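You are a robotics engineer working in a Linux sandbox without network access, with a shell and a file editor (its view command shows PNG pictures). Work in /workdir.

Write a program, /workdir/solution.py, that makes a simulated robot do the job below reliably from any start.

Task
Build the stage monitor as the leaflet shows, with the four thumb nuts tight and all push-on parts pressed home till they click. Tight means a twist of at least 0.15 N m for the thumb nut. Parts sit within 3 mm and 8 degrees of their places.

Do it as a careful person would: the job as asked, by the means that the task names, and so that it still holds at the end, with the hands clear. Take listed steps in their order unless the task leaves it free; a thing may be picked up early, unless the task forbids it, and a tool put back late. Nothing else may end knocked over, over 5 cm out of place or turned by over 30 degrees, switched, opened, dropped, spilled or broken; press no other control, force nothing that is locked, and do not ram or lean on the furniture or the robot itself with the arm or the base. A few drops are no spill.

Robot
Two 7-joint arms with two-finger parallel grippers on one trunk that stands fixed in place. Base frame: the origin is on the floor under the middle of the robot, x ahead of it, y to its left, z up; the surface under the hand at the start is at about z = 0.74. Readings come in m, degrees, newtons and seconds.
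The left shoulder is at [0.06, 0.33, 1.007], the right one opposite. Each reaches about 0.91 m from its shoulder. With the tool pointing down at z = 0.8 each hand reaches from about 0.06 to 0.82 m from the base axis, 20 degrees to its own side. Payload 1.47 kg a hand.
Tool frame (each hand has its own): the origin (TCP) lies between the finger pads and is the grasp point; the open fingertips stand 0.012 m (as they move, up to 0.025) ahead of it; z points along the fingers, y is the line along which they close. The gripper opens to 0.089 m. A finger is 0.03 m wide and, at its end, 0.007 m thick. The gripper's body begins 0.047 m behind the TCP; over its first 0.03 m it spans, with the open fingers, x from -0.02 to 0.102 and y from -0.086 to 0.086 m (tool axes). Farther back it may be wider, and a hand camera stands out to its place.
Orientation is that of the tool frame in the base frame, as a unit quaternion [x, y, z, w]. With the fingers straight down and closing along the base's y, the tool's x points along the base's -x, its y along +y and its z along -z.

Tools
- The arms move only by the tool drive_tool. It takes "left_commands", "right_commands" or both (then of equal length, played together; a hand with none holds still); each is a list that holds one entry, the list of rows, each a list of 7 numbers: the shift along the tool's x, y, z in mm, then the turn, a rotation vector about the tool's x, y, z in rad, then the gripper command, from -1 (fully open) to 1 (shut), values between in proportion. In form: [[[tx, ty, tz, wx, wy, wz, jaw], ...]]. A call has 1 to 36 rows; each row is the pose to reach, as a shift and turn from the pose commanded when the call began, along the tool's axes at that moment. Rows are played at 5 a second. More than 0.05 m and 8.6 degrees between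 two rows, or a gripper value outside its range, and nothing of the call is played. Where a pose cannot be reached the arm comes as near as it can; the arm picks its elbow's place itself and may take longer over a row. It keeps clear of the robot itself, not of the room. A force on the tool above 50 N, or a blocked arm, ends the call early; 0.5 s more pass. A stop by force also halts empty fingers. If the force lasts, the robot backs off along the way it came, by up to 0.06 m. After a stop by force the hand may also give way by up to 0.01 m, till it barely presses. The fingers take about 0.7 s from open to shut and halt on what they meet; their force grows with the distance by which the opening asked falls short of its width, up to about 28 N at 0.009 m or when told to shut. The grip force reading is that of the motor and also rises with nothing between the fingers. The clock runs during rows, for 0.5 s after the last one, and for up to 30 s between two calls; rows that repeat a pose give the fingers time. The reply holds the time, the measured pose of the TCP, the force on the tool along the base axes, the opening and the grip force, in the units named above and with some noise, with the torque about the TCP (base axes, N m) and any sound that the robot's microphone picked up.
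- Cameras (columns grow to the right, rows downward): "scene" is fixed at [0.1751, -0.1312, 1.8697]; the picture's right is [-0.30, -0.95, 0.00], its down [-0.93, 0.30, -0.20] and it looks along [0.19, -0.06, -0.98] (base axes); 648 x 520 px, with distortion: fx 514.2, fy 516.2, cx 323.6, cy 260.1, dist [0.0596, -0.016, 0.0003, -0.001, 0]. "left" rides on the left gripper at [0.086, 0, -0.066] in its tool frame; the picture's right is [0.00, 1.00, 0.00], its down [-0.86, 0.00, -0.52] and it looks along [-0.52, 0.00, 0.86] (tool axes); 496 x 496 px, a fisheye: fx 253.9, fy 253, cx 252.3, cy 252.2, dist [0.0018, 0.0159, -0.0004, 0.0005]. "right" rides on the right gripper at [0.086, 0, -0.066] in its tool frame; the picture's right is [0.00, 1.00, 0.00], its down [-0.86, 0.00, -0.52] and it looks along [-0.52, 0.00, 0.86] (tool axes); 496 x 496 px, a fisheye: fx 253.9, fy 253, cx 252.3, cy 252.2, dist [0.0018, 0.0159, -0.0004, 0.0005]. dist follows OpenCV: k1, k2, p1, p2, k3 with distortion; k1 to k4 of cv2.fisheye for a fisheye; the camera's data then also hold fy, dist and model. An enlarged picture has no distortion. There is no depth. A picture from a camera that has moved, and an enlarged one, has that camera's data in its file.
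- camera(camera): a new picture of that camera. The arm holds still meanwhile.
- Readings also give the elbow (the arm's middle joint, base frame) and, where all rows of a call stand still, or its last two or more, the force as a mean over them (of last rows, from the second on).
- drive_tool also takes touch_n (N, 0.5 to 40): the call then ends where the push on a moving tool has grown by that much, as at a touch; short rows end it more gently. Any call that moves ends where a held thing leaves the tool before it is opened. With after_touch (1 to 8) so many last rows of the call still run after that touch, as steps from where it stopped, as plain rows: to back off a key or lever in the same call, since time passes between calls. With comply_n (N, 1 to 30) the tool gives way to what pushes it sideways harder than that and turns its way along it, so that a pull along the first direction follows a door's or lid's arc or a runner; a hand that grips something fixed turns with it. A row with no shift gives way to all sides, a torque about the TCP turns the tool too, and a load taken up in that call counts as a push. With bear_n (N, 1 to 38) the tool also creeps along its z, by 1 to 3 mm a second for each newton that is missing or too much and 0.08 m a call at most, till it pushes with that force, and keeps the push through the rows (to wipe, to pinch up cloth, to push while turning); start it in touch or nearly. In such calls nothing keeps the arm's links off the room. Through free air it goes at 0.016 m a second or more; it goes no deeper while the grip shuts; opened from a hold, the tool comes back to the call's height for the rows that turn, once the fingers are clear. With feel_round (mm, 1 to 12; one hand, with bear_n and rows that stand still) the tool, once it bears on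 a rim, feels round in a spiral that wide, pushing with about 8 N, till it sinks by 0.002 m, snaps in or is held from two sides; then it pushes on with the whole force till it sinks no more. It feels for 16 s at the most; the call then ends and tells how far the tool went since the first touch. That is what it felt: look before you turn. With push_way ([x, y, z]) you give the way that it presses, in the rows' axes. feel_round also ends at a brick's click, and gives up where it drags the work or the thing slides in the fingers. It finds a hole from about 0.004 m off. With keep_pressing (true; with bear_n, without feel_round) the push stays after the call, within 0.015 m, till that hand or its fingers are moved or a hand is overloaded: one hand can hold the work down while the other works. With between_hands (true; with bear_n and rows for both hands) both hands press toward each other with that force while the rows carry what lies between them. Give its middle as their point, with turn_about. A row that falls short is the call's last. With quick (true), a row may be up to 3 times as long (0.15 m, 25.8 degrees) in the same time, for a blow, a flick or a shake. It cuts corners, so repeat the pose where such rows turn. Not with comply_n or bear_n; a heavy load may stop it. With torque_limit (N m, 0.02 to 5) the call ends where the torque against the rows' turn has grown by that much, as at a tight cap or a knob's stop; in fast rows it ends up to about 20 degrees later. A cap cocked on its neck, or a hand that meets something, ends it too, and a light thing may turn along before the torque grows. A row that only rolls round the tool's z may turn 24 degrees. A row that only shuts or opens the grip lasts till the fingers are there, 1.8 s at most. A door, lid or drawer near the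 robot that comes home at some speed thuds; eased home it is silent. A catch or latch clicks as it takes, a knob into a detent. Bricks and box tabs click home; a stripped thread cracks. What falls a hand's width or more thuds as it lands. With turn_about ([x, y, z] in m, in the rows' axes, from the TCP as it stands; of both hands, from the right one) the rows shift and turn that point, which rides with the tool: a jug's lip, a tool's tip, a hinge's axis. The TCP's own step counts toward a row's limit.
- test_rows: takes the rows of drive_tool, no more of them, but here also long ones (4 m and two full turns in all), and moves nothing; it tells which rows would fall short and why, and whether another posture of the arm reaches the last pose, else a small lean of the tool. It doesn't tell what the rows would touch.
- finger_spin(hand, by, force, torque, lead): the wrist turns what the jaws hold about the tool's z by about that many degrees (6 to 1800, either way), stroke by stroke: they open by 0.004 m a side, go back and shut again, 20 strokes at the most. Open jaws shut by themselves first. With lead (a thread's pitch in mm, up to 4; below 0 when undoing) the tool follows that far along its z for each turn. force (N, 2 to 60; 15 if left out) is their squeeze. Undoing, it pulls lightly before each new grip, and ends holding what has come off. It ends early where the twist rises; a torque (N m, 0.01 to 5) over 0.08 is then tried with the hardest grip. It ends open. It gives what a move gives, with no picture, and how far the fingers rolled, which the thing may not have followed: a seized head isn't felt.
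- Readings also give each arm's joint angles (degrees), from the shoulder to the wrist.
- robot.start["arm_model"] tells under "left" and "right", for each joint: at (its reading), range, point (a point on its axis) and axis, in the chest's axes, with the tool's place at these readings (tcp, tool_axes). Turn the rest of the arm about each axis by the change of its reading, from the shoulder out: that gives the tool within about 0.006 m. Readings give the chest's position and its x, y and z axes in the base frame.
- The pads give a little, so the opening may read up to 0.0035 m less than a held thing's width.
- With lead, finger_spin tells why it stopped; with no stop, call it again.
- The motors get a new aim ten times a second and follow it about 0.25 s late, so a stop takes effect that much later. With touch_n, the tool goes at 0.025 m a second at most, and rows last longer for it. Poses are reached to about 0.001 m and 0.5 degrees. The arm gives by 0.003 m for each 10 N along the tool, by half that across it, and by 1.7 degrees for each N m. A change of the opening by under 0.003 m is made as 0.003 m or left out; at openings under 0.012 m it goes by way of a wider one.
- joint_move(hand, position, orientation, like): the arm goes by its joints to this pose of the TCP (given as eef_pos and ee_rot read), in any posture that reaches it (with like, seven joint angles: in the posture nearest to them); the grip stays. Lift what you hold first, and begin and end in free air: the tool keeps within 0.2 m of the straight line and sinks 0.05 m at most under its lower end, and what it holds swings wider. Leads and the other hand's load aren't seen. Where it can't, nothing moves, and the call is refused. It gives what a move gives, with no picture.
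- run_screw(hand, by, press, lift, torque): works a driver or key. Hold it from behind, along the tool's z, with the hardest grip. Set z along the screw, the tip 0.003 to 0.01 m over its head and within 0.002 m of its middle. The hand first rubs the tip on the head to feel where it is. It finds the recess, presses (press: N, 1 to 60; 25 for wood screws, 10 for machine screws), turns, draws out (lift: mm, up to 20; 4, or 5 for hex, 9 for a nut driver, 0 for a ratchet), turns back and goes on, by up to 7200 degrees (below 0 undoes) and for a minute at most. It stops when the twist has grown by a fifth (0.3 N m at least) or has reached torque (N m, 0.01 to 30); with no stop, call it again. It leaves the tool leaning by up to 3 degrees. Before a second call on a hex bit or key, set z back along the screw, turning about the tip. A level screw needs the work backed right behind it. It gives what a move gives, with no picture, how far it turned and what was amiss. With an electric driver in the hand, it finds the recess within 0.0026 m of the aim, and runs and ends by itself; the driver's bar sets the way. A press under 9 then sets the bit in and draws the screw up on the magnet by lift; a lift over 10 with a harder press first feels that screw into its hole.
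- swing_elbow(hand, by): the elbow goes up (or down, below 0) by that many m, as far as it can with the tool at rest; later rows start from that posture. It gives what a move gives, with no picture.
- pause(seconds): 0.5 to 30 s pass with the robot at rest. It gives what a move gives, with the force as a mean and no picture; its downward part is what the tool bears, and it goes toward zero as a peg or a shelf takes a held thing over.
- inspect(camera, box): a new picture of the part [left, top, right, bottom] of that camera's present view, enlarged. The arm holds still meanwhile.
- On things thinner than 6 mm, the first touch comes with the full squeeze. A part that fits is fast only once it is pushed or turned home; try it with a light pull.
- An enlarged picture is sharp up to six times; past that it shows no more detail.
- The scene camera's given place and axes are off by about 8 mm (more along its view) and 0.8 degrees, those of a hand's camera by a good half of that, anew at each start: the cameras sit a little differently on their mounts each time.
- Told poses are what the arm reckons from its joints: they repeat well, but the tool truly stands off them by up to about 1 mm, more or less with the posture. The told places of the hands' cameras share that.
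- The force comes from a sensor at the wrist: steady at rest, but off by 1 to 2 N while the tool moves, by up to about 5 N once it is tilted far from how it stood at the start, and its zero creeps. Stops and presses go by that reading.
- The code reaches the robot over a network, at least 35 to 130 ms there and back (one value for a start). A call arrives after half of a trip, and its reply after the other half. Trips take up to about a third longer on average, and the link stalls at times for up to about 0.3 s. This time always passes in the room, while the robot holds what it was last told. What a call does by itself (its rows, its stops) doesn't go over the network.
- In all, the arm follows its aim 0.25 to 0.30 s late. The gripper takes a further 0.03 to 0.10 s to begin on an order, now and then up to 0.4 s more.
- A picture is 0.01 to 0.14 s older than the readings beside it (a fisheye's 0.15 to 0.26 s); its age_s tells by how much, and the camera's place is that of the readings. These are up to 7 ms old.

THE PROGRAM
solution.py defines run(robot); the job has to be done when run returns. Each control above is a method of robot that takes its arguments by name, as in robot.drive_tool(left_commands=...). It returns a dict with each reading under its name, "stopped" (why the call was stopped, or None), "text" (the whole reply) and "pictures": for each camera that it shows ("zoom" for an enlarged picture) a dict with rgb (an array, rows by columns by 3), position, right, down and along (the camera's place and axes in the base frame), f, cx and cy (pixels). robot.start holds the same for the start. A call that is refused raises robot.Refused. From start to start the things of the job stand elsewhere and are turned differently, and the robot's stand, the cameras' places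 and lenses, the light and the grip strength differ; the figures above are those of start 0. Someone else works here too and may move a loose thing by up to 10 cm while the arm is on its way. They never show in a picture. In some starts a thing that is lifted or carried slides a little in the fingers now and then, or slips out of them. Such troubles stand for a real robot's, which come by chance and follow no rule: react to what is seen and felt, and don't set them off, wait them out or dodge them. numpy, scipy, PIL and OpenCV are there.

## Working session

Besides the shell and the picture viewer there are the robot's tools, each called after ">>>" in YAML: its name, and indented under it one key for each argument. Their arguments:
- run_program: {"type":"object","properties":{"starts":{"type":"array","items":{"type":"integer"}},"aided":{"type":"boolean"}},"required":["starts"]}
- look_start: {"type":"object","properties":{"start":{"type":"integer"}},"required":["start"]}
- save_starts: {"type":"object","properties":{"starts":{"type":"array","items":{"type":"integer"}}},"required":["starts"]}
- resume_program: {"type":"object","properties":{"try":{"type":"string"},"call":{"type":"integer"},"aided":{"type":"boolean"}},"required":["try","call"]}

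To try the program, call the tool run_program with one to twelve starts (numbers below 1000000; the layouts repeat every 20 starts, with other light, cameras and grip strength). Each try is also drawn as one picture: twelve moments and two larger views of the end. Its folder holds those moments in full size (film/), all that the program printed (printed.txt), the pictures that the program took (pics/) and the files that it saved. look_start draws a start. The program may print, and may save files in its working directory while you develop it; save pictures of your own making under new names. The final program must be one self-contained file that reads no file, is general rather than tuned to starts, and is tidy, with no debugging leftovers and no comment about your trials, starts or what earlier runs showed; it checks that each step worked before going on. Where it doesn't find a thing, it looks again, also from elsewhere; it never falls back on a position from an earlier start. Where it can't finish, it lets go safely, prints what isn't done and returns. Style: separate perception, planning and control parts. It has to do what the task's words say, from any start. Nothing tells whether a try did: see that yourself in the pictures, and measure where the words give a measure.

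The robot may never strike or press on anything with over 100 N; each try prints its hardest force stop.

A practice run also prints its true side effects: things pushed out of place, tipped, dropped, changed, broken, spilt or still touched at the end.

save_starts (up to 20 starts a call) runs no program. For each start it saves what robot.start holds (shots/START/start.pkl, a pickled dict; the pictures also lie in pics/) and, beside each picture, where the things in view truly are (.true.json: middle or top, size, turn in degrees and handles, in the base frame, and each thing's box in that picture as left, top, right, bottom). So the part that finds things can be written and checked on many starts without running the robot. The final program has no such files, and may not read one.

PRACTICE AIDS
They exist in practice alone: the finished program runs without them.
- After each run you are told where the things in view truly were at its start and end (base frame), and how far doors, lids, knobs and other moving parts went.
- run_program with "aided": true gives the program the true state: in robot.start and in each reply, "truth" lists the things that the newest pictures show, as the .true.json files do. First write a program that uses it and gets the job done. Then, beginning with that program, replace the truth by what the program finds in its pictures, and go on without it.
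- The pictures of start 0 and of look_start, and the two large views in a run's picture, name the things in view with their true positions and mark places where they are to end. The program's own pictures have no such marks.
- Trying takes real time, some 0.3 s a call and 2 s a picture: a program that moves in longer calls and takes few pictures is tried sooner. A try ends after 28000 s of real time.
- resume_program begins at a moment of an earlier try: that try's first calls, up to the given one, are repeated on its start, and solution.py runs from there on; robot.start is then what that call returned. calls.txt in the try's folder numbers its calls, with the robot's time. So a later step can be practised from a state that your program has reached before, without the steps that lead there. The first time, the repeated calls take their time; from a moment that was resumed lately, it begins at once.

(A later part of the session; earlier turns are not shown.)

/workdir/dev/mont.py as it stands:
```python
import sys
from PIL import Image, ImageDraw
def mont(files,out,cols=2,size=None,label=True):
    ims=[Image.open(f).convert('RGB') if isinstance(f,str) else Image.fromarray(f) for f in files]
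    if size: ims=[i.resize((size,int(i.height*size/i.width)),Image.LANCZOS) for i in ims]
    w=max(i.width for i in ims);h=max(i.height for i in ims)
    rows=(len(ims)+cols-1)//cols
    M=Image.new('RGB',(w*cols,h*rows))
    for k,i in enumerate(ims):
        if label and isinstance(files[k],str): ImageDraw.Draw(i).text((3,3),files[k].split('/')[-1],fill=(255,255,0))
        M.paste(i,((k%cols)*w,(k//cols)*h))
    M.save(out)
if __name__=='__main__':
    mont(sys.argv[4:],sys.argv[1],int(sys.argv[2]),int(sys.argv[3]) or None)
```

>>> run_program:
  starts: [12]

```text
start 12: the program ran to its end; ended at 32 s after 40 calls; force stops 0; side effects: none; picture: runs/004_start12/film.png
truly, at the start (base frame, m): woofer gasket middle [0.347, 0.154, 0.755], turned -94.0 degrees; yellow-cone woofer middle [0.509, 0.172, 0.782], turned -173.0 degrees; dome tweeter middle [0.537, -0.445, 0.763], turned -90.0 degrees; port tube middle [0.537, -0.525, 0.774], turned -90.0 degrees; port tube middle [0.537, -0.6, 0.774], turned -90.0 degrees; thumb nut middle [0.329, -0.67, 0.746], turned -136.0 degrees; thumb nut middle [0.475, -0.545, 0.751], turned -83.0 degrees; thumb nut middle [0.282, -0.506, 0.751], turned 14.0 degrees; thumb nut middle [0.371, -0.571, 0.751], turned -38.0 degrees; tweeter horn middle [0.455, -0.445, 0.757], turned -90.0 degrees; guard bar middle [0.461, 0.047, 0.771], turned -94.0 degrees; guard bar middle [0.458, 0.005, 0.771], turned -94.0 degrees; rubber bumper middle [0.31, -0.43, 0.753], turned -90.0 degrees; rubber bumper middle [0.322, -0.469, 0.753], turned 135.0 degrees; rubber bumper middle [0.31, -0.542, 0.753], turned -90.0 degrees; rubber bumper middle [0.386, -0.485, 0.753], turned -179.0 degrees
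truly, at the end (base frame, m): woofer gasket middle [0.347, 0.154, 0.755], turned -94.0 degrees; yellow-cone woofer middle [0.509, 0.172, 0.782], turned -173.0 degrees; dome tweeter middle [0.537, -0.445, 0.763], turned -90.0 degrees; port tube middle [0.537, -0.525, 0.774], turned -90.0 degrees; port tube middle [0.537, -0.6, 0.774], turned -90.0 degrees; thumb nut middle [0.329, -0.67, 0.746], turned -136.0 degrees; thumb nut middle [0.475, -0.545, 0.751], turned -83.0 degrees; thumb nut middle [0.282, -0.506, 0.751], turned 14.0 degrees; thumb nut middle [0.371, -0.571, 0.751], turned -38.0 degrees; tweeter horn middle [0.455, -0.445, 0.757], turned -90.0 degrees; guard bar middle [0.461, 0.047, 0.771], turned -94.0 degrees; guard bar middle [0.458, 0.005, 0.771], turned -94.0 degrees; rubber bumper middle [0.31, -0.43, 0.753], turned -90.0 degrees; rubber bumper middle [0.322, -0.469, 0.753], turned 135.0 degrees; rubber bumper middle [0.31, -0.542, 0.753], turned -90.0 degrees; rubber bumper middle [0.386, -0.485, 0.753], turned -179.0 degrees
 0.5841951370239258 0.4505503177642822 0.46 times; it has an f, cx and cy of its own [ 0.4324 -0.3707  1.0506] [0.4324, -0.3707, 1.0506] [0.602, 0.798, 0.001, -0.001] [0.602, 0.798, 0.001, -0.001] [ 0.4087 -0.2877  1.1164] [ 0.4087 -0.2877  1.1164]
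right go [ 0.46 -0.12  1.  ] err mm [-0.9  0.3 -1.1] deg 0.49 None 21.9 [-101.4, -100.4, 43.7, 108.3, 85.1, 137.2, 62.3] wall 3.1
cam 0.9125173091888428 0.48508238792419434 0.46 times; it has an f, cx and cy of its own [ 0.4591 -0.1197  0.9989] [0.4592, -0.1203, 0.9988] [0.708, -0.706, 0.0, 0.004] [-0.707, 0.707, 0.0, -0.003] [ 0.46   -0.2062  1.0653] [ 0.4598 -0.2064  1.0653]
right go [ 0.5  -0.12  0.93] err mm [0.5 0.3 0.3] deg 0.37 None 25.1 [-96.4, -99.0, 58.1, 109.6, 88.2, 122.7, 111.4] wall 1.0
cam 0.6144542694091797 0.44663190841674805 0.46 times; it has an f, cx and cy of its own [ 0.5005 -0.1197  0.9303] [0.5004, -0.1201, 0.9301] [-0.38, 0.925, -0.001, 0.001] [-0.381, 0.925, -0.001, 0.001] [ 0.4387 -0.1808  0.9958] [ 0.4387 -0.1808  0.9958]
right go [ 0.46 -0.12  0.93] err mm [ 0.  -0.4 -0.4] deg 0.61 None 28.4 [-88.2, -97.3, 59.8, 117.0, 82.7, 120.4, 64.3] wall 1.2
cam 0.7660810947418213 0.4306783676147461 0.46 times; it has an f, cx and cy of its own [ 0.46   -0.1204  0.9296] [0.4602, -0.1208, 0.9295] [0.71, -0.704, -0.003, -0.001] [0.709, -0.705, -0.002, -0.002] [ 0.4608 -0.2078  0.9949] [ 0.4608 -0.2076  0.9949]
right go [ 0.46 -0.2   0.93] err mm [-0.6 -0.9  0.6] deg 0.36 None 30.7 [-92.8, -97.1, 59.6, 123.5, 78.8, 118.9, 52.9] wall 0.6
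cam 0.5671939849853516 0.44624757766723633 0.46 times; it has an f, cx and cy of its own [ 0.4594 -0.2009  0.9306] [0.4596, -0.2003, 0.9306] [-0.706, 0.708, -0.002, 0.002] [-0.706, 0.708, -0.003, 0.001] [ 0.4587 -0.2873  0.9966] [ 0.4588 -0.2869  0.9967]
taken dict_keys(['stopped', 'text', 'taken', 'pictures'])
{'position': array([ 0.4588, -0.2869,  0.9967]), 'right': array([-1.    ,  0.0035, -0.0046]), 'down': array([6.000e-04, 8.566e-01, 5.160e-01]), 'along': array([ 0.0058,  0.516 , -0.8566]), 'f': 115.6, 'cx': 247.8, 'cy': 247.8, 'age_s': 0.225} (496, 496, 3)
{'stopped': None, 'text': 'right hand would fall short: row 1, 2, 3 (row 1: joint 2, 7 at its end (1 is at the shoulder); short by 0.001 m and 48.0 degrees; no clear posture reaches the last pose from here)', 'right hand would fall short': 'row 1, 2, 3 (row 1: joint 2, 7 at its end (1 is at the shoulder); short by 0.001 m and 48.0 degrees; no clear posture reaches the last pose from here)', 'pictures': {}}
```

```bash
cd /workdir; head -50 runs/004_start12/printed.txt | cut -c1-330; ls runs/004_start12/pics | head -20
```

```text
left go [0.4  0.2  1.05] err mm [-0.1 -1.1  0.1] deg 0.16 None 2.8 [19.9, -22.5, 1.0, 125.5, 0.4, 76.8, -114.3] wall 1.6
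t: 2.8
left_eef_pos: [0.3999, 0.1989, 1.0501]
left_ee_rot: [-0.383, 0.924, -0.001, 0.001]
left_contact_force: [-0.3, 0.0, -0.2]
left_ft_torque: [0.0, -0.04, 0.0]
left_finger_gap: 0.0889
left_finger_force: 0.1
left_joint angles: [19.9, -22.5, 1.0, 125.5, 0.4, 76.8, -114.3]
left_elbow: [-0.0001, 0.351, 1.2982]
right_eef_pos: [0.4521, -0.4859, 1.0863]
right_ee_rot: [0.0, 1.0, -0.001, 0.001]
right_contact_force: [0.2, 0.2, -0.2]
right_ft_torque: [-0.02, 0.02, 0.0]
right_finger_gap: 0.0889
right_finger_force: 0.2
right_joint angles: [-68.2, -15.1, 40.2, 109.0, 9.7, 82.6, 149.7]
right_elbow: [0.0771, -0.282, 1.3]
left joints allow a turn about the tool's z of: [70.0, -360.0]
chest position: [0.0, 0.0002, 1.007]
chest axes: [[1.0, 0.0, 0.0], [0.0, 1.0, 0.0], [0.0, 0.0, 1.0]]
dict_keys(['stopped', 'text', 't', 'left_eef_pos', 'left_ee_rot', 'left_contact_force', 'left_ft_torque', 'left_finger_gap', 'left_finger_force', 'left_joint angles', 'left_elbow', 'right_eef_pos', 'right_ee_rot', 'right_contact_force', 'right_ft_torque', 'right_finger_gap', 'right_finger_force', 'right_joint angles', 'right_elb
right go [ 0.4  -0.5   1.05] err mm [-0.4 -0.1 -0.6] deg 0.21 None 4.7 [-90.5, -33.7, 49.2, 121.6, 25.1, 82.7, 175.3] wall 1.2
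right go [ 0.45 -0.3   1.05] err mm [-17.7 -71.   -0.4] deg 15.86 None 6.2 [-146.1, -104.9, 25.2, 112.7, 75.8, 154.4, 175.5] wall 0.9
right go [ 0.46 -0.29  1.  ] err mm [-27.6 -80.7  50.5] deg 15.94 None 7.0 [-146.1, -104.5, 25.4, 112.6, 75.8, 154.7, 175.6] wall 0.7
cam 0.6378862857818604 0.4759693145751953 0.46 times; it has an f, cx and cy of its own [ 0.4324 -0.3707  1.0505] [0.4324, -0.3707, 1.0506] [0.602, 0.798, 0.001, -0.001] [0.602, 0.798, 0.001, -0.001] [ 0.4087 -0.2877  1.1164] [ 0.4087 -0.2877  1.1164]
right go [ 0.5  -0.29  1.  ] err mm [-67.6 -80.7  50.6] deg 15.94 None 9.2 [-146.1, -104.5, 25.4, 112.6, 75.8, 154.6, 175.6] wall 0.5
cam 0.5517959594726562 0.45015931129455566 0.46 times; it has an f, cx and cy of its own [ 0.4324 -0.3707  1.0506] [0.4324, -0.3707, 1.0506] [0.602, 0.798, 0.001, -0.001] [0.602, 0.798, 0.001, -0.001] [ 0.4087 -0.2877  1.1164] [ 0.4087 -0.2877  1.1164]
right go [ 0.42 -0.29  0.95] err mm [ 12.4 -80.7 100.6] deg 60.94 None 11.4 [-146.1, -104.5, 25.4, 112.6, 75.8, 154.6, 175.6] wall 0.5
cam 0.7047624588012695 0.4244117736816406 0.46 times; it has an f, cx and cy of its own [ 0.4324 -0.3707  1.0506] [0.4324, -0.3707, 1.0506] [0.602, 0.798, 0.001, -0.001] [0.602, 0.798, 0.001, -0.001] [ 0.4087 -0.2877  1.1164] [ 0.4087 -0.2877  1.1164]
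right go [ 0.4  -0.21  1.  ] err mm [  32.4 -160.7   50.6] deg 105.94 None 13.5 [-146.1, -104.5, 25.4, 112.6, 75.8, 154.6, 175.6] wall 0.5
cam 0.5381510257720947 0.4361903667449951 0.46 times; it has an f, cx and cy of its own [ 0.4324 -0.3707  1.0506] [0.4324, -0.3707, 1.0506] [0.602, 0.798, 0.001, -0.001] [0.602, 0.798, 0.001, -0.001] [ 0.4087 -0.2877  1.1164] [ 0.4087 -0.2877  1.1164]
right go [ 0.42 -0.13  0.95] err mm [  12.4 -240.7  100.6] deg 150.94 None 15.7 [-146.1, -104.5, 25.4, 112.6, 75.8, 154.6, 175.6] wall 0.6
cam 0.5841951370239258 0.4505503177642822 0.46 times; it has an f, cx and cy of its own [ 0.4324 -0.3707  1.0506] [0.4324, -0.3707, 1.0506] [0.602, 0.798, 0.001, -0.001] [0.602, 0.798, 0.001, -0.001] [ 0.4087 -0.2877  1.1164] [ 0.4087 -0.2877  1.1164]
right go [ 0.46 -0.12  1.  ] err mm [-0.9  0.3 -1.1] deg 0.49 None 21.9 [-101.4, -100.4, 43.7, 108.3, 85.1, 137.2, 62.3] wall 3.1
cam 0.9125173091888428 0.48508238792419434 0.46 times; it has an f, cx and cy of its own [ 0.4591 -0.1197  0.9989] [0.4592, -0.1203, 0.9988] [0.708, -0.706, 0.0, 0.004] [-0.707, 0.707, 0.0, -0.003] [ 0.46   -0.2062  1.0653] [ 0.4598 -0.2064  1.0653]
right go [ 0.5  -0.12  0.93] err mm [0.5 0.3 0.3] deg 0.37 None 25.1 [-96.4, -99.0, 58.1, 109.6, 88.2, 122.7, 111.4] wall 1.0
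cam 0.6144542694091797 0.44663190841674805 0.46 times; it has an f, cx and cy of its own [ 0.5005 -0.1197  0.9303] [0.5004, -0.1201, 0.9301] [-0.38, 0.925, -0.001, 0.001] [-0.381, 0.925, -0.001, 0.001] [ 0.4387 -0.1808  0.9958] [ 0.4387 -0.1808  0.9958]
right go [ 0.46 -0.12  0.93] err mm [ 0.  -0.4 -0.4] deg 0.61 None 28.4 [-88.2, -97.3, 59.8, 117.0, 82.7, 120.4, 64.3] wall 1.2
cam 0.7660810947418213 0.4306783676147461 0.46 times; it has an f, cx and cy of its own [ 0.46   -0.1204  0.9296] [0.4602, -0.1208, 0.9295] [0.71, -0.704, -0.003, -0.001] [0.709, -0.705, -0.002, -0.002] [ 0.4608 -0.2078  0.9949] [ 0.4608 -0.2076  0.9949]
right go [ 0.46 -0.2   0.93] err mm [-0.6 -0.9  0.6] deg 0.36 None 30.7 [-92.8, -97.1, 59.6, 123.5, 78.8, 118.9, 52.9] wall 0.6
cam 0.5671939849853516 0.44624757766723633 0.46 times; it has an f, cx and cy of its own [ 0.4594 -0.2009  0.9306] [0.4596, -0.2003, 0.9306] [-0.706, 0.708, -0.002, 0.002] [-0.706, 0.708, -0.003, 0.001] [ 0.4587 -0.2873  0.9966] [ 0.4588 -0.2869  0.9967]
taken dict_keys(['stopped', 'text', 'taken', 'pictures'])
{'position': array([ 0.4588, -0.2869,  0.9967]), 'right': array([-1.    ,  0.0035, -0.0046]), 'down': array([6.000e-04, 8.566e-01, 5.160e-01]), 'along': array([ 0.0058,  0.516 , -0.8566]), 'f': 115.6, 'cx': 247.8, 'cy': 247.8, 'age_s': 0.225} (496, 496, 3)
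{'stopped': None, 'text': 'right hand would fall short: row 1, 2, 3 (row 1: joint 2, 7 at its end (1 is at the shoulder); short by 0.001 m and 48.0 degrees; no clear posture reaches the last pose from here)', 'right hand would fall short': 'row 1, 2, 3 (row 1: joint 2, 7 at its end (1 is at the shoulder); short by 0.001 m and 48
000_left.json
000_left.png
000_right.json
000_right.png
000_scene.json
000_scene.png
006_right.json
006_right.png
007_zoom.json
007_zoom.png
010_right.json
010_right.png
011_zoom.json
011_zoom.png
015_right.json
015_right.png
016_zoom.json
016_zoom.png
019_right.json
019_right.png
```

View /workdir/runs/004_start12/film.png

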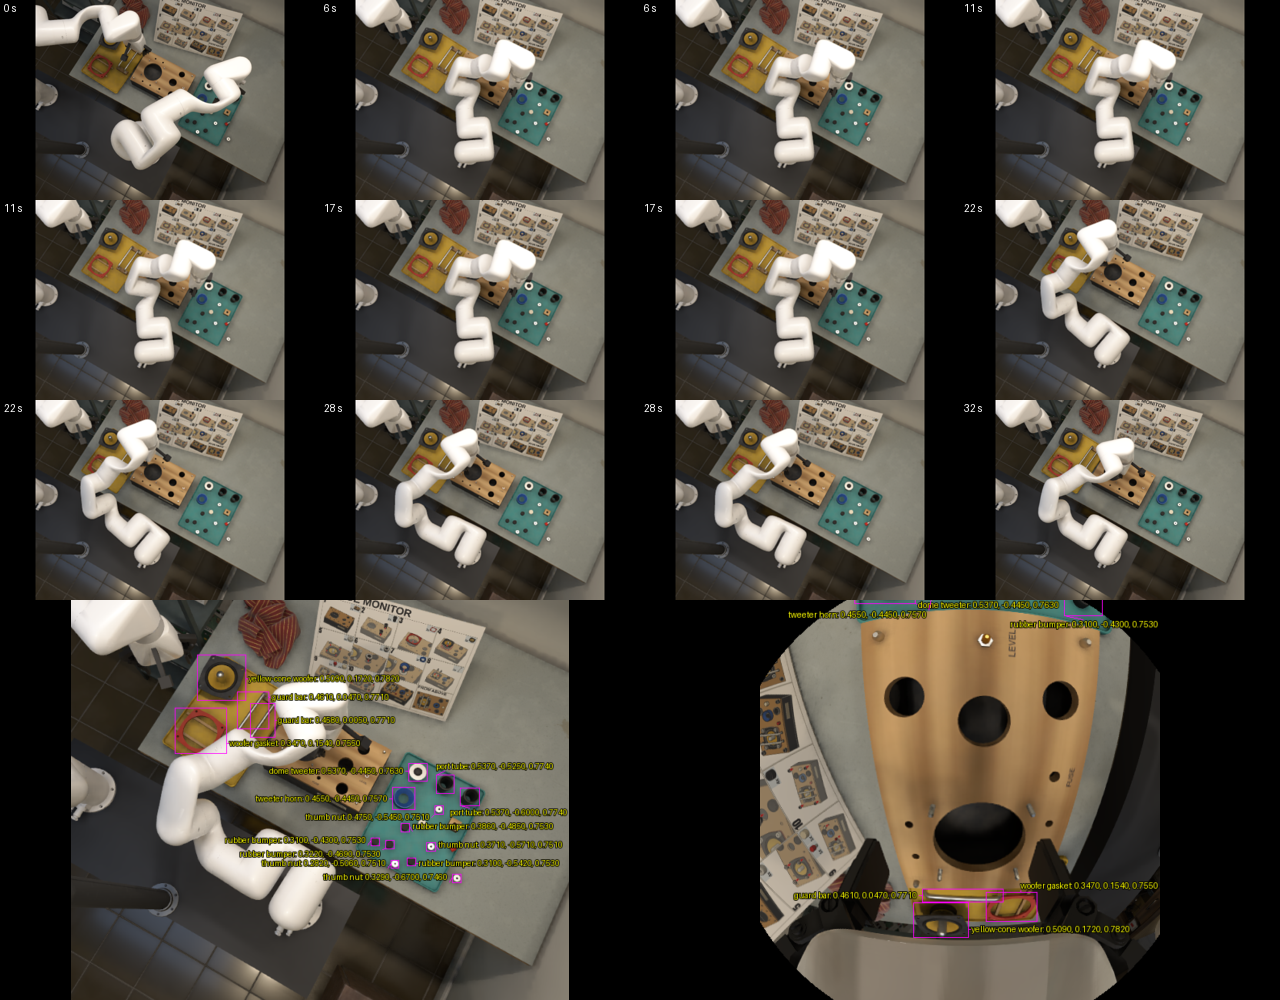

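```bash
cd /workdir; cat > dev/base.py <<'EOF'
import numpy as np, pickle, time
from scipy.spatial.transform import Rotation as Rot
def down(yaw,tilt=0,roll=0):
    c,s=np.cos(np.radians(yaw)),np.sin(np.radians(yaw))
    return np.array([[c,s,0],[s,-c,0],[0,0,-1.]])@Rot.from_euler('yx',[tilt,roll],degrees=True).as_matrix()
def box_at(pic,P,half):
    q=np.array([pic['right'],pic['down'],pic['along']])@(np.array(P)-pic['position'])
    th=np.arctan2(np.hypot(q[0],q[1]),q[2]); u=q[:2]/np.hypot(q[0],q[1])*th*(1+.0018*th**2+.0159*th**4)*253.5+252.2
    h=half/np.linalg.norm(q)*254
    return [int(np.clip(v,0,496)) for v in (u[0]-h,u[1]-h,u[0]+h,u[1]+h)]
class Arm:
    def __init__(s,robot,side):
        s.robot=robot;s.side=side;s.upd(robot.start);s.jaw=-1;s.cp=s.p;s.cR=s.R;s.log=[]
    def upd(s,r):
        s.r=r
        s.p=np.array(r[s.side+'_eef_pos']);s.R=Rot.from_quat(r[s.side+'_ee_rot']).as_matrix()
    def rows(s,p,R,step=0.04,astep=8,hold=0):
        d=s.cR.T@(np.array(p)-s.cp); w=Rot.from_matrix(s.cR.T@R).as_rotvec()
        n=max(1,int(np.ceil(max(np.linalg.norm(d)/step,np.degrees(np.linalg.norm(w))/astep))))
        return [[*(1000*d*min(k,n)/n),*(w*min(k,n)/n),s.jaw] for k in range(1,n+1+hold)]
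    def drive(s,rows,**kw):
        r=s.robot.drive_tool(**{s.side+'_commands':[[[float(x) for x in q] for q in rows]]},**kw); s.upd(r)
        return r
    def go(s,p,R=None,step=0.04,astep=8,hold=0,**kw):
        R=s.cR if R is None else R
        r=s.drive(s.rows(p,R,step,astep,hold),**kw)
        s.cp,s.cR=(s.p,s.R) if r['stopped'] else (np.array(p),R)
        s.show('go',p,R)
        return r
    def show(s,tag,p,R):
        r=s.r
        print(s.side[0],tag,np.round(p,4),'err',np.round(1000*(s.p-p),1),np.round(np.degrees(Rot.from_matrix(s.R@R.T).as_rotvec()),2),r['stopped'],r['t'],'F',r[s.side+'_contact_force'],'gap',r[s.side+'_finger_gap'],np.round(r[s.side+'_joint angles']).astype(int))
    def wait(s,t=0.5):
        s.upd(s.robot.pause(seconds=t));s.show('  wait',s.cp,s.cR)
    def shot(s,tag,zooms=()):
        pic=s.robot.camera(camera=s.side)['pictures'][s.side]
        zs=[s.robot.inspect(camera=s.side,box=box_at(pic,P,h))['pictures']['zoom'] for P,h in zooms]
        s.log.append(dict(tag=tag,pic=pic,zooms=zs,r={k:v for k,v in s.r.items() if k!='pictures'}))
EOF
cat dev/base.py > solution.py; cat >> solution.py <<'EOF'
def run(robot):
    L=Arm(robot,'left');A=Arm(robot,'right')
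    L.go([0.40,0.25,1.05],down(-135))
    c=np.array([0.453,-0.205,0.84])
    A.go(c+[0,0,0.12],down(-180))
    for k in range(4): A.wait()
    for y in (-180,-135,-90,-45,0,45,90,135):
        A.go(c+[0,0,0.12],down(y),hold=2);A.wait();A.shot('cab',[(c,0.09)])
    for y in (135,45,-45,-135):
        A.go(c+[0,0,0.22],down(y),hold=2);A.wait();A.shot('cab',[(c,0.16)])
    for y,t,r in ((-90,25,0),(-90,-20,0),(-90,0,20),(-90,0,-20)):
        A.go(c+[0,0,0.12],down(y,t,r),hold=2);A.wait();A.shot('cab',[(c,0.09)])
    A.go(c+[0,0,0.12],down(-90),hold=2)
    for d in ([.0005,0,0],[.0005,0,0],[-.0005,0,0],[0,.0003,0],[0,-.0003,0],[0,.001,0],[0,0,-.01],[0,0,-.01],[0,0,.02]):
        A.go(A.cp+d);A.wait()
    for dx,dy in [(0,-.1),(.06,-.1),(-.06,-.1),(0,0),(.06,0),(-.06,0),(0,.1),(.06,.1),(-.06,.1)]:
        A.go(c+[dx,dy+.086,0.09],down(-90),hold=2);A.wait();A.shot('cab',[(c+[dx,dy,0],0.06)])
    A.jaw=1
    A.go(c+[0,0,0.06],down(-90),hold=3)
    A.shot('closed',[(A.p+[0,0,-.015],.03)])
    A.go(c+[0,0,0.0],step=0.002,touch_n=3);A.wait();print(A.r['text'])
    A.go(A.cp+[0,0,.0]);A.wait()
    A.go(A.cp+[0,0,.002]);A.wait()
    A.go(A.cp+[0,0,.1]);A.wait()
    pickle.dump(A.log,open('log.pkl','wb'))
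EOF
```

```text
(no output)
```

>>> run_program:
  starts: [12]

```text
start 12: the program ran to its end; ended at 129 s after 136 calls; force stops 0; side effects: none; picture: runs/005_start12/film.png
truly, at the start (base frame, m): woofer gasket middle [0.347, 0.154, 0.755], turned -94.0 degrees; yellow-cone woofer middle [0.509, 0.172, 0.782], turned -173.0 degrees; dome tweeter middle [0.537, -0.445, 0.763], turned -90.0 degrees; port tube middle [0.537, -0.525, 0.774], turned -90.0 degrees; port tube middle [0.537, -0.6, 0.774], turned -90.0 degrees; thumb nut middle [0.329, -0.67, 0.746], turned -136.0 degrees; thumb nut middle [0.475, -0.545, 0.751], turned -83.0 degrees; thumb nut middle [0.282, -0.506, 0.751], turned 14.0 degrees; thumb nut middle [0.371, -0.571, 0.751], turned -38.0 degrees; tweeter horn middle [0.455, -0.445, 0.757], turned -90.0 degrees; guard bar middle [0.461, 0.047, 0.771], turned -94.0 degrees; guard bar middle [0.458, 0.005, 0.771], turned -94.0 degrees; rubber bumper middle [0.31, -0.43, 0.753], turned -90.0 degrees; rubber bumper middle [0.322, -0.469, 0.753], turned 135.0 degrees; rubber bumper middle [0.31, -0.542, 0.753], turned -90.0 degrees; rubber bumper middle [0.386, -0.485, 0.753], turned -179.0 degrees
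truly, at the end (base frame, m): woofer gasket middle [0.347, 0.154, 0.755], turned -94.0 degrees; yellow-cone woofer middle [0.509, 0.172, 0.782], turned -173.0 degrees; dome tweeter middle [0.537, -0.445, 0.763], turned -90.0 degrees; port tube middle [0.537, -0.525, 0.774], turned -90.0 degrees; port tube middle [0.537, -0.6, 0.774], turned -90.0 degrees; thumb nut middle [0.329, -0.67, 0.746], turned -136.0 degrees; thumb nut middle [0.475, -0.545, 0.751], turned -83.0 degrees; thumb nut middle [0.282, -0.506, 0.751], turned 14.0 degrees; thumb nut middle [0.371, -0.571, 0.751], turned -38.0 degrees; tweeter horn middle [0.455, -0.445, 0.757], turned -90.0 degrees; guard bar middle [0.461, 0.047, 0.771], turned -94.0 degrees; guard bar middle [0.458, 0.005, 0.771], turned -94.0 degrees; rubber bumper middle [0.31, -0.43, 0.753], turned -90.0 degrees; rubber bumper middle [0.322, -0.469, 0.753], turned 135.0 degrees; rubber bumper middle [0.31, -0.542, 0.753], turned -90.0 degrees; rubber bumper middle [0.386, -0.485, 0.753], turned -179.0 degrees
 None 111.6 F [0.2, -0.6, 0.1] gap 0.0889 [-92 -33 114 100  33  69 103]
r go [ 0.393 -0.019  0.93 ] err [ 0.4 -0.1 -0.2] [ 0.16  0.   -0.16] None 113.4 F [0.4, -0.5, 0.6] gap 0.0889 [-49 -17  87 123  20  59 118]
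r   wait [ 0.393 -0.019  0.93 ] err [-0.1 -0.3 -0.4] [ 0.16  0.   -0.16] None 114.5 F [0.5, -0.6, 0.0] gap 0.0889 [-49 -17  87 123  20  59 118]
r go [ 0.453 -0.205  0.9  ] err [ 0.3 -0.5 -0.1] [ 0.08 -0.08  0.16] None 117.0 F [0.6, -0.8, 0.1] gap 0.0 [-48 -13  63 135  15  52  96]
r go [ 0.453 -0.205  0.84 ] err [ 0.2  0.  24.9] [ 0.08 -0.08  0.16] stopped in row 20 (right hand): the force on the tool changed by as much as was asked; the commanded pose now lies on the row's line, as far along as the tool got 121.9 F [-0.6, -0.3, 1.9] gap 0.0 [-51  -6  68 138   8  45 101]
r   wait [ 0.4532 -0.205   0.8649] err [0.1 0.  0. ] [0. 0. 0.] None 123.0 F [0.2, -0.4, 0.3] gap 0.0 [-51  -6  68 138   8  45 101]
t: 123.0
left_eef_pos: [0.3996, 0.2494, 1.0499]
left_ee_rot: [-0.382, 0.924, -0.001, 0.001]
left_contact_force: [-0.4, 0.3, 0.2]
left_mean force: [-0.35, 0.23, 0.2]
left_ft_torque: [-0.04, -0.07, 0.0]
left_finger_gap: 0.0889
left_finger_force: 0.0
left_joint angles: [16.5, -25.6, -2.6, 127.9, -1.1, 77.4, -120.6]
left_elbow: [-0.015, 0.355, 1.2941]
right_eef_pos: [0.4533, -0.205, 0.8649]
right_ee_rot: [0.708, -0.706, 0.0, -0.001]
right_contact_force: [0.2, -0.4, 0.3]
right_mean force: [0.15, -0.24, 0.44]
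right_ft_torque: [0.06, 0.03, 0.01]
right_finger_gap: 0.0
right_finger_force: 22.6
right_joint angles: [-51.1, -6.1, 68.4, 137.7, 8.2, 44.8, 101.3]
right_elbow: [0.091, -0.29, 1.3]
chest position: [0.0, 0.0002, 1.007]
chest axes: [[1.0, 0.0, 0.0], [0.0, 1.0, 0.0], [0.0, 0.0, 1.0]]
r go [ 0.4532 -0.205   0.8649] err [0.1 0.  0. ] [0. 0. 0.] None 123.8 F [0.0, -0.2, 0.2] gap 0.0 [-51  -6  68 138   8  45 101]
r   wait [ 0.4532 -0.205   0.8649] err [0.1 0.  0. ] [0. 0. 0.] None 124.9 F [0.1, -0.4, 0.2] gap 0.0 [-51  -6  68 138   8  45 101]
r go [ 0.4532 -0.205   0.8669] err [0.1 0.1 0.1] [0. 0. 0.] None 125.7 F [0.3, -0.4, 0.2] gap 0.0 [-51  -7  68 138   9  45 101]
r   wait [ 0.4532 -0.205   0.8669] err [0.1 0.1 0. ] [0. 0. 0.] None 126.8 F [0.3, -0.5, 0.0] gap 0.0 [-51  -7  68 138   9  45 101]
r go [ 0.4532 -0.205   0.9669] err [-0.2 -0.1 -0.2] [0. 0. 0.] None 128.2 F [0.2, -0.5, -0.1] gap 0.0 [-43 -20  56 128  18  65  92]
r   wait [ 0.4532 -0.205   0.9669] err [-0.1 -0.1 -0.2] [0. 0. 0.] None 129.3 F [0.3, -0.4, -0.2] gap 0.0 [-43 -20  56 128  18  65  92]
```

```bash
cd /workdir; cat runs/005_start12/printed.txt | cut -c1-200
```

```text
l go [0.4  0.25 1.05] err [-0.6  0.3 -0.3] [-0.12 -0.3   0.03] None 2.4 F [-0.2, 0.0, 0.1] gap 0.0889 [  16  -26   -3  128   -1   77 -121]
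r go [ 0.453 -0.205  0.96 ] err [ 0.2 -0.9  0.5] [-0.11 -0.11  0.11] None 5.3 F [0.3, -0.3, -0.3] gap 0.0889 [-63 -37  69 127  36  72 168]
r   wait [ 0.453 -0.205  0.96 ] err [ 0.2 -0.8  0.5] [-0.11 -0.11  0.11] None 6.4 F [0.3, -0.4, -0.2] gap 0.0889 [-63 -37  69 127  36  72 168]
r   wait [ 0.453 -0.205  0.96 ] err [ 0.2 -0.8  0.5] [-0.11 -0.11  0.11] None 7.5 F [0.2, -0.1, -0.2] gap 0.0889 [-63 -37  69 127  36  72 168]
r   wait [ 0.453 -0.205  0.96 ] err [ 0.2 -0.8  0.5] [-0.11 -0.11  0.11] None 8.7 F [0.2, -0.3, -0.3] gap 0.0889 [-63 -37  69 127  36  72 168]
r   wait [ 0.453 -0.205  0.96 ] err [ 0.2 -0.8  0.5] [-0.11 -0.11  0.11] None 9.8 F [0.3, -0.3, -0.4] gap 0.0889 [-63 -37  69 127  36  72 168]
r go [ 0.453 -0.205  0.96 ] err [-0.3  0.1 -0.4] [-0.11 -0.11  0.11] None 11.7 F [0.5, 0.1, -0.1] gap 0.0889 [-63 -37  69 127  36  72 168]
r   wait [ 0.453 -0.205  0.96 ] err [-0.3  0.  -0.4] [-0.11 -0.11  0.11] None 12.8 F [0.5, 0.1, -0.5] gap 0.0889 [-63 -37  69 127  36  72 168]
r go [ 0.453 -0.205  0.96 ] err [0.4 0.1 0. ] [ 0.04 -0.11 -0.08] None 15.3 F [0.3, -0.2, -0.1] gap 0.0889 [-55 -27  65 128  27  67 131]
r   wait [ 0.453 -0.205  0.96 ] err [0.4 0.1 0.1] [-0.06 -0.15 -0.08] None 16.4 F [0.4, -0.4, -0.1] gap 0.0889 [-55 -27  65 128  27  67 131]
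r go [ 0.453 -0.205  0.96 ] err [ 0.2 -0.4  0.1] [ 0.   -0.16 -0.16] None 18.9 F [0.4, -0.1, -0.5] gap 0.0889 [-46 -21  58 129  20  64  92]
r   wait [ 0.453 -0.205  0.96 ] err [ 0.2 -0.3  0.2] [ 0.   -0.16 -0.16] None 20.0 F [0.7, -0.1, -0.5] gap 0.0889 [-46 -21  58 129  20  64  92]
r go [ 0.453 -0.205  0.96 ] err [0.2 0.1 0.2] [-0.04 -0.11 -0.03] None 22.4 F [0.4, -0.3, -0.3] gap 0.0889 [-37 -17  50 129  14  63  51]
r   wait [ 0.453 -0.205  0.96 ] err [0.2 0.2 0.3] [-0.04 -0.11 -0.03] None 23.6 F [0.6, 0.0, -0.3] gap 0.0889 [-37 -17  50 129  14  63  51]
r go [ 0.453 -0.205  0.96 ] err [ 0.1 -0.1 -0.2] [-0.11 -0.11  0.11] None 26.1 F [0.5, -0.2, -0.5] gap 0.0889 [-31 -15  45 129  12  62   8]
r   wait [ 0.453 -0.205  0.96 ] err [ 0.2 -0.1 -0.1] [-0.11 -0.11  0.11] None 27.2 F [0.6, -0.1, -0.6] gap 0.0889 [-31 -15  45 129  12  62   8]
r go [ 0.453 -0.205  0.96 ] err [0.  0.2 0.3] [-0.11 -0.04 -0.08] None 29.6 F [0.4, 0.1, -0.4] gap 0.0889 [-23 -13  38 129   9  62 -35]
r   wait [ 0.453 -0.205  0.96 ] err [0.  0.2 0.3] [-0.11 -0.04 -0.08] None 30.7 F [0.4, 0.0, -0.3] gap 0.0889 [-23 -13  38 129   9  62 -35]
r go [ 0.453 -0.205  0.96 ] err [0.2 0.  0.4] [-0.08 -0.24 -0.32] None 33.2 F [0.3, -0.2, -0.3] gap 0.0889 [-16 -12  32 129   7  61 -78]
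r   wait [ 0.453 -0.205  0.96 ] err [0.2 0.  0.4] [-0.08 -0.24 -0.32] None 34.3 F [0.3, -0.2, -0.2] gap 0.0889 [-16 -12  32 129   7  61 -78]
r go [ 0.453 -0.205  0.96 ] err [ 0.2  0.1 -0.2] [-0.11  0.04 -0.03] None 36.7 F [0.4, -0.3, 0.0] gap 0.0889 [ -14  -12   30  129    6   61 -123]
r   wait [ 0.453 -0.205  0.96 ] err [ 0.2  0.1 -0.2] [-0.15 -0.06 -0.18] None 37.9 F [0.5, -0.3, 0.2] gap 0.0889 [ -14  -12   30  129    6   61 -122]
r go [ 0.453 -0.205  1.06 ] err [0.2 0.  0.3] [-0.15 -0.06 -0.18] None 39.7 F [0.3, -0.2, -0.1] gap 0.0889 [ -13  -15   27  115    6   78 -123]
r   wait [ 0.453 -0.205  1.06 ] err [0.2 0.  0.1] [-0.15 -0.06 -0.18] None 40.8 F [0.4, -0.2, -0.2] gap 0.0889 [ -13  -15   27  115    6   78 -123]
r go [ 0.453 -0.205  1.06 ] err [ 0.4 -0.2 -0.1] [ 0.21  0.09 -0.23] None 44.5 F [0.5, -0.3, -0.1] gap 0.0889 [-25 -17  37 115  10  79 -36]
r   wait [ 0.453 -0.205  1.06 ] err [ 0.4 -0.2 -0.1] [ 0.17  0.19 -0.23] None 45.6 F [0.3, -0.2, 0.0] gap 0.0889 [-25 -17  37 115  10  79 -36]
r go [ 0.453 -0.205  1.06 ] err [ 0.1 -0.2 -0.1] [ 0.17 -0.19 -0.18] None 49.2 F [0.4, -0.1, -0.2] gap 0.0889 [-42 -22  50 115  17  80  48]
r   wait [ 0.453 -0.205  1.06 ] err [ 0.1 -0.2 -0.2] [ 0.17 -0.19 -0.18] None 50.3 F [0.3, 0.0, -0.1] gap 0.0889 [-42 -22  50 115  17  80  48]
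r go [ 0.453 -0.205  1.06 ] err [ 0.5 -0.2  0.1] [0.02 0.26 0.13] None 54.0 F [0.4, -0.1, -0.2] gap 0.0889 [-62 -35  61 113  30  87 126]
r   wait [ 0.453 -0.205  1.06 ] err [ 0.5 -0.3  0.1] [0.02 0.26 0.13] None 55.1 F [0.2, -0.1, -0.2] gap 0.0889 [-62 -35  61 113  30  87 126]
r go [ 0.453 -0.205  0.96 ] err [ 0.2 -0.4  0.1] [-0.07  0.1   0.06] None 57.7 F [0.7, 0.0, -0.2] gap 0.0889 [-64 -35  82 121  11  72  99]
r   wait [ 0.453 -0.205  0.96 ] err [ 0.1 -0.3  0.1] [-0.07  0.1   0.06] None 58.8 F [0.8, -0.1, 0.0] gap 0.0889 [-64 -35  82 121  11  72  99]
r go [ 0.453 -0.205  0.96 ] err [ 0.7 -0.3 -0.3] [ 0.04  0.   -0.  ] None 61.2 F [0.4, 0.0, -0.3] gap 0.0889 [-47 -20  50 132  39  66  74]
r   wait [ 0.453 -0.205  0.96 ] err [ 0.7 -0.3 -0.2] [-0.05 -0.09  0.07] None 62.4 F [0.4, -0.2, -0.1] gap 0.0889 [-47 -20  50 132  39  66  74]
r go [ 0.453 -0.205  0.96 ] err [ 0.2 -0.7 -0.1] [ 0.08 -0.12  0.01] None 64.5 F [0.4, 0.3, -0.1] gap 0.0889 [-41 -42  57 145  42  47  78]
r   wait [ 0.453 -0.205  0.96 ] err [ 0.3 -0.6  0. ] [ 0.09  0.05 -0.07] None 65.6 F [0.4, 0.1, 0.0] gap 0.0889 [-41 -42  57 145  42  48  78]
r go [ 0.453 -0.205  0.96 ] err [ 0.3 -0.2 -0.2] [-0.09  0.11 -0.07] None 67.8 F [0.4, -0.6, 0.0] gap 0.0889 [-97 -17 105 109  19  87  91]
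r   wait [ 0.453 -0.205  0.96 ] err [ 0.3 -0.2 -0.4] [-0.09 -0.05 -0.07] None 69.0 F [0.5, -0.5, -0.1] gap 0.0889 [-97 -17 105 109  19  87  91]
r go [ 0.453 -0.205  0.96 ] err [ 0.1 -0.6 -0.2] [ 0.16  0.16 -0.08] None 70.8 F [0.6, -0.4, -0.1] gap 0.0889 [-52 -24  62 128  24  66  88]
r go [ 0.4535 -0.205   0.96  ] err [ 0.7 -0.1  0. ] [ 0.08  0.24 -0.08] None 71.7 F [0.5, -0.5, -0.2] gap 0.0889 [-52 -24  63 128  23  66  89]
r   wait [ 0.4535 -0.205   0.96  ] err [ 0.7 -0.1  0. ] [ 0.08  0.24 -0.08] None 72.8 F [0.4, -0.6, -0.3] gap 0.0889 [-52 -24  63 128  23  66  89]
r go [ 0.454 -0.205  0.96 ] err [ 0.2 -0.1  0. ] [ 0.08  0.24 -0.08] None 73.6 F [0.4, -0.4, 0.0] gap 0.0889 [-52 -24  63 128  23  66  89]
r   wait [ 0.454 -0.205  0.96 ] err [ 0.2 -0.1  0. ] [ 0.08  0.24 -0.08] None 74.7 F [0.3, -0.6, -0.1] gap 0.0889 [-52 -24  63 128  23  66  89]
r go [ 0.4535 -0.205   0.96  ] err [ 0.7 -0.1  0. ] [ 0.08  0.24 -0.08] None 75.5 F [0.4, -0.5, 0.0] gap 0.0889 [-52 -24  63 128  23  66  89]
r   wait [ 0.4535 -0.205   0.96  ] err [ 0.7 -0.1  0. ] [ 0.08  0.24 -0.08] None 76.7 F [0.5, -0.4, 0.0] gap 0.0889 [-52 -24  63 128  23  66  89]
r go [ 0.4535 -0.2047  0.96  ] err [ 0.7 -0.4  0. ] [ 0.08  0.24 -0.08] None 77.5 F [0.1, -0.6, 0.0] gap 0.0889 [-52 -24  63 128  23  66  89]
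r   wait [ 0.4535 -0.2047  0.96  ] err [ 0.7 -0.4  0. ] [ 0.08  0.24 -0.08] None 78.6 F [0.3, -0.6, -0.1] gap 0.0889 [-52 -24  63 128  23  66  89]
r go [ 0.4535 -0.205   0.96  ] err [ 0.7 -0.1  0. ] [ 0.08  0.24 -0.08] None 79.4 F [0.5, -0.4, 0.0] gap 0.0889 [-52 -24  63 128  23  66  89]
r   wait [ 0.4535 -0.205   0.96  ] err [ 0.7 -0.1  0. ] [ 0.08  0.24 -0.08] None 80.5 F [0.2, -0.6, -0.2] gap 0.0889 [-52 -24  63 128  23  66  89]
r go [ 0.4535 -0.204   0.96  ] err [ 0.   0.  -0.1] [ 0.08  0.24 -0.08] None 81.3 F [0.2, -0.7, -0.2] gap 0.0889 [-52 -24  63 128  23  66  89]
r   wait [ 0.4535 -0.204   0.96  ] err [ 0.1 -0.1 -0.1] [ 0.08  0.24 -0.08] None 82.4 F [0.3, -0.4, -0.2] gap 0.0889 [-52 -24  63 128  23  66  89]
r go [ 0.4535 -0.204   0.95  ] err [ 0.1 -0.4  0.1] [ 0.08  0.24 -0.08] None 83.2 F [0.3, -0.1, 0.0] gap 0.0889 [-52 -23  64 129  23  64  89]
r   wait [ 0.4535 -0.204   0.95  ] err [ 0.2 -0.2  0.2] [ 0.08  0.24 -0.08] None 84.4 F [0.2, -0.2, 0.1] gap 0.0889 [-52 -23  64 129  23  64  89]
r go [ 0.4535 -0.204   0.94  ] err [0.5 0.1 0.1] [ 0.08  0.24 -0.08] None 85.2 F [0.1, 0.0, 0.0] gap 0.0889 [-53 -22  65 130  23  62  89]
r   wait [ 0.4535 -0.204   0.94  ] err [0.4 0.1 0.2] [ 0.08  0.24 -0.08] None 86.3 F [0.4, -0.3, 0.0] gap 0.0889 [-53 -22  65 130  23  62  89]
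r go [ 0.4535 -0.204   0.96  ] err [0.  0.1 0.1] [ 0.08  0.08 -0.08] None 87.1 F [0.8, -0.6, -0.2] gap 0.0889 [-51 -24  62 128  23  66  89]
r   wait [ 0.4535 -0.204   0.96  ] err [0.  0.1 0. ] [ 0.08  0.08 -0.08] None 88.2 F [0.6, -0.5, -0.2] gap 0.0889 [-51 -24  62 128  23  66  89]
r go [ 0.453 -0.219  0.93 ] err [ 0.3 -0.4 -0.3] [ 0.08  0.08 -0.08] None 89.5 F [0.3, -0.2, 0.1] gap 0.0889 [-53 -22  64 132  23  60  88]
r   wait [ 0.453 -0.219  0.93 ] err [ 0.4 -0.3 -0.2] [ 0.08  0.08 -0.08] None 90.8 F [0.3, -0.3, 0.0] gap 0.0889 [-53 -22  64 132  23  60  88]
r go [ 0.513 -0.219  0.93 ] err [-0.2 -0.9  0.3] [ 0.16  0.   -0.16] None 92.5 F [0.1, -0.3, 0.0] gap 0.0889 [-88 -10  99 121  11  58  95]
r   wait [ 0.513 -0.219  0.93 ] err [-0.3 -0.7  0.1] [ 0.16  0.   -0.16] None 93.6 F [0.4, -0.2, -0.1] gap 0.0889 [-88 -10  99 121  11  58  95]
r go [ 0.393 -0.219  0.93 ] err [ 0.3 -0.6  0.6] [ 0.16  0.   -0.16] None 95.6 F [0.1, -0.3, 0.1] gap 0.0889 [-40 -35  52 142  30  64  83]
r   wait [ 0.393 -0.219  0.93 ] err [ 0.4 -0.5  0.6] [ 0.08  0.08 -0.16] None 96.7 F [0.2, -0.3, 0.0] gap 0.0889 [-40 -35  52 142  30  64  83]
r go [ 0.453 -0.119  0.93 ] err [0.2 0.3 0.3] [ 0.08  0.08 -0.16] None 98.8 F [0.2, -0.4, -0.3] gap 0.0889 [-59 -19  82 125  22  60 101]
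r   wait [ 0.453 -0.119  0.93 ] err [0.1 0.1 0.1] [ 0.16  0.   -0.16] None 99.9 F [0.2, -0.4, -0.4] gap 0.0889 [-59 -19  82 125  22  60 101]
r go [ 0.513 -0.119  0.93 ] err [ 0.3 -0.3  0. ] [ 0.16  0.   -0.16] None 101.6 F [0.3, -0.3, -0.1] gap 0.0889 [-88 -23 106 113  26  63  96]
r   wait [ 0.513 -0.119  0.93 ] err [ 0.3 -0.4  0. ] [ 0.16  0.   -0.16] None 102.7 F [0.3, -0.4, -0.2] gap 0.0889 [-88 -23 106 113  26  63  96]
r go [ 0.393 -0.119  0.93 ] err [ 0.3 -0.4  0.1] [ 0.16  0.   -0.16] None 104.7 F [0.5, -0.4, 0.1] gap 0.0889 [-36 -28  63 134  28  62 100]
r   wait [ 0.393 -0.119  0.93 ] err [ 0.4 -0.3  0.2] [ 0.08  0.08 -0.16] None 105.8 F [0.6, -0.4, 0.1] gap 0.0889 [-36 -28  63 134  28  62 100]
r go [ 0.453 -0.019  0.93 ] err [ 0.6 -0.5  0.3] [ 0.16  0.   -0.16] None 107.6 F [0.0, -0.8, -0.2] gap 0.0889 [-75 -24 105 112  26  63 109]
r   wait [ 0.453 -0.019  0.93 ] err [ 0.5 -0.5  0.2] [ 0.16  0.   -0.16] None 108.8 F [0.1, -0.7, -0.1] gap 0.0889 [-75 -24 105 112  26  63 109]
r go [ 0.513 -0.019  0.93 ] err [-0.1 -0.9 -0.7] [ 0.16  0.   -0.16] None 110.4 F [0.3, -0.5, 0.0] gap 0.0889 [-92 -33 114 100  33  68 103]
r   wait [ 0.513 -0.019  0.93 ] err [ 0.8 -0.6 -0.7] [ 0.16  0.   -0.16] None 111.6 F [0.2, -0.6, 0.1] gap 0.0889 [-92 -33 114 100  33  69 103]
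r go [ 0.393 -0.019  0.93 ] err [ 0.4 -0.1 -0.2] [ 0.16  0.   -0.16] None 113.4 F [0.4, -0.5, 0.6] gap 0.0889 [-49 -17  87 123  20  59 118]
r   wait [ 0.393 -0.019  0.93 ] err [-0.1 -0.3 -0.4] [ 0.16  0.   -0.16] None 114.5 F [0.5, -0.6, 0.0] gap 0.0889 [-49 -17  87 123  20  59 118]
r go [ 0.453 -0.205  0.9  ] err [ 0.3 -0.5 -0.1] [ 0.08 -0.08  0.16] None 117.0 F [0.6, -0.8, 0.1] gap 0.0 [-48 -13  63 135  15  52  96]
r go [ 0.453 -0.205  0.84 ] err [ 0.2  0.  24.9] [ 0.08 -0.08  0.16] stopped in row 20 (right hand): the force on the tool changed by as much as was asked; the commanded pose now lies on the row's lin
r   wait [ 0.4532 -0.205   0.8649] err [0.1 0.  0. ] [0. 0. 0.] None 123.0 F [0.2, -0.4, 0.3] gap 0.0 [-51  -6  68 138   8  45 101]
t: 123.0
left_eef_pos: [0.3996, 0.2494, 1.0499]
left_ee_rot: [-0.382, 0.924, -0.001, 0.001]
left_contact_force: [-0.4, 0.3, 0.2]
left_mean force: [-0.35, 0.23, 0.2]
left_ft_torque: [-0.04, -0.07, 0.0]
left_finger_gap: 0.0889
left_finger_force: 0.0
left_joint angles: [16.5, -25.6, -2.6, 127.9, -1.1, 77.4, -120.6]
left_elbow: [-0.015, 0.355, 1.2941]
right_eef_pos: [0.4533, -0.205, 0.8649]
right_ee_rot: [0.708, -0.706, 0.0, -0.001]
right_contact_force: [0.2, -0.4, 0.3]
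right_mean force: [0.15, -0.24, 0.44]
right_ft_torque: [0.06, 0.03, 0.01]
right_finger_gap: 0.0
right_finger_force: 22.6
right_joint angles: [-51.1, -6.1, 68.4, 137.7, 8.2, 44.8, 101.3]
right_elbow: [0.091, -0.29, 1.3]
chest position: [0.0, 0.0002, 1.007]
chest axes: [[1.0, 0.0, 0.0], [0.0, 1.0, 0.0], [0.0, 0.0, 1.0]]
r go [ 0.4532 -0.205   0.8649] err [0.1 0.  0. ] [0. 0. 0.] None 123.8 F [0.0, -0.2, 0.2] gap 0.0 [-51  -6  68 138   8  45 101]
r   wait [ 0.4532 -0.205   0.8649] err [0.1 0.  0. ] [0. 0. 0.] None 124.9 F [0.1, -0.4, 0.2] gap 0.0 [-51  -6  68 138   8  45 101]
r go [ 0.4532 -0.205   0.8669] err [0.1 0.1 0.1] [0. 0. 0.] None 125.7 F [0.3, -0.4, 0.2] gap 0.0 [-51  -7  68 138   9  45 101]
r   wait [ 0.4532 -0.205   0.8669] err [0.1 0.1 0. ] [0. 0. 0.] None 126.8 F [0.3, -0.5, 0.0] gap 0.0 [-51  -7  68 138   9  45 101]
r go [ 0.4532 -0.205   0.9669] err [-0.2 -0.1 -0.2] [0. 0. 0.] None 128.2 F [0.2, -0.5, -0.1] gap 0.0 [-43 -20  56 128  18  65  92]
r   wait [ 0.4532 -0.205   0.9669] err [-0.1 -0.1 -0.2] [0. 0. 0.] None 129.3 F [0.3, -0.4, -0.2] gap 0.0 [-43 -20  56 128  18  65  92]
```

```bash
cd /workdir; python3 - <<'EOF'
import pickle,sys,numpy as np
sys.path.insert(0,'dev')
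from mont import mont
from scipy.spatial.transform import Rotation as Rot
log=pickle.load(open('runs/005_start12/log.pkl','rb'))
ims=[log[i]['zooms'][0]['rgb'] for i in (0,2,8,16,19,22,25)]+[log[25]['pic']['rgb']]
mont(ims,'/tmp/a.png',4)
for i in (0,2,8,16,19,22,25): z=log[i]['zooms'][0]; print(z['f'],z['cx'],z['cy'])
M=[];T=[]
for l in log:
    R=Rot.from_quat(l['r']['right_ee_rot']).as_matrix();p=l['pic']
    M.append(R.T@np.array([p['right'],p['down'],p['along']]).T);T.append(R.T@(p['position']-l['r']['right_eef_pos']))
print(np.mean(M,0),np.mean(T,0),np.std(T,0))
EOF
```

```text
469.0 248.6 316.1
473.8 248.5 316.7
321.6 248.6 379.0
398.0 248.6 559.6
394.3 250.0 559.0
398.0 248.6 559.6
859.5 251.1 -13.3
[[ 1.20748985e-04 -8.55939896e-01 -5.17076033e-01]
 [ 1.00000439e+00 -1.11955362e-04  4.00835746e-04]
 [-4.19986109e-04 -5.17077327e-01  8.55937256e-01]] [ 8.63565966e-02 -8.83980626e-05 -6.59754791e-02] [0.00010583 0.00023429 0.00016318]
```

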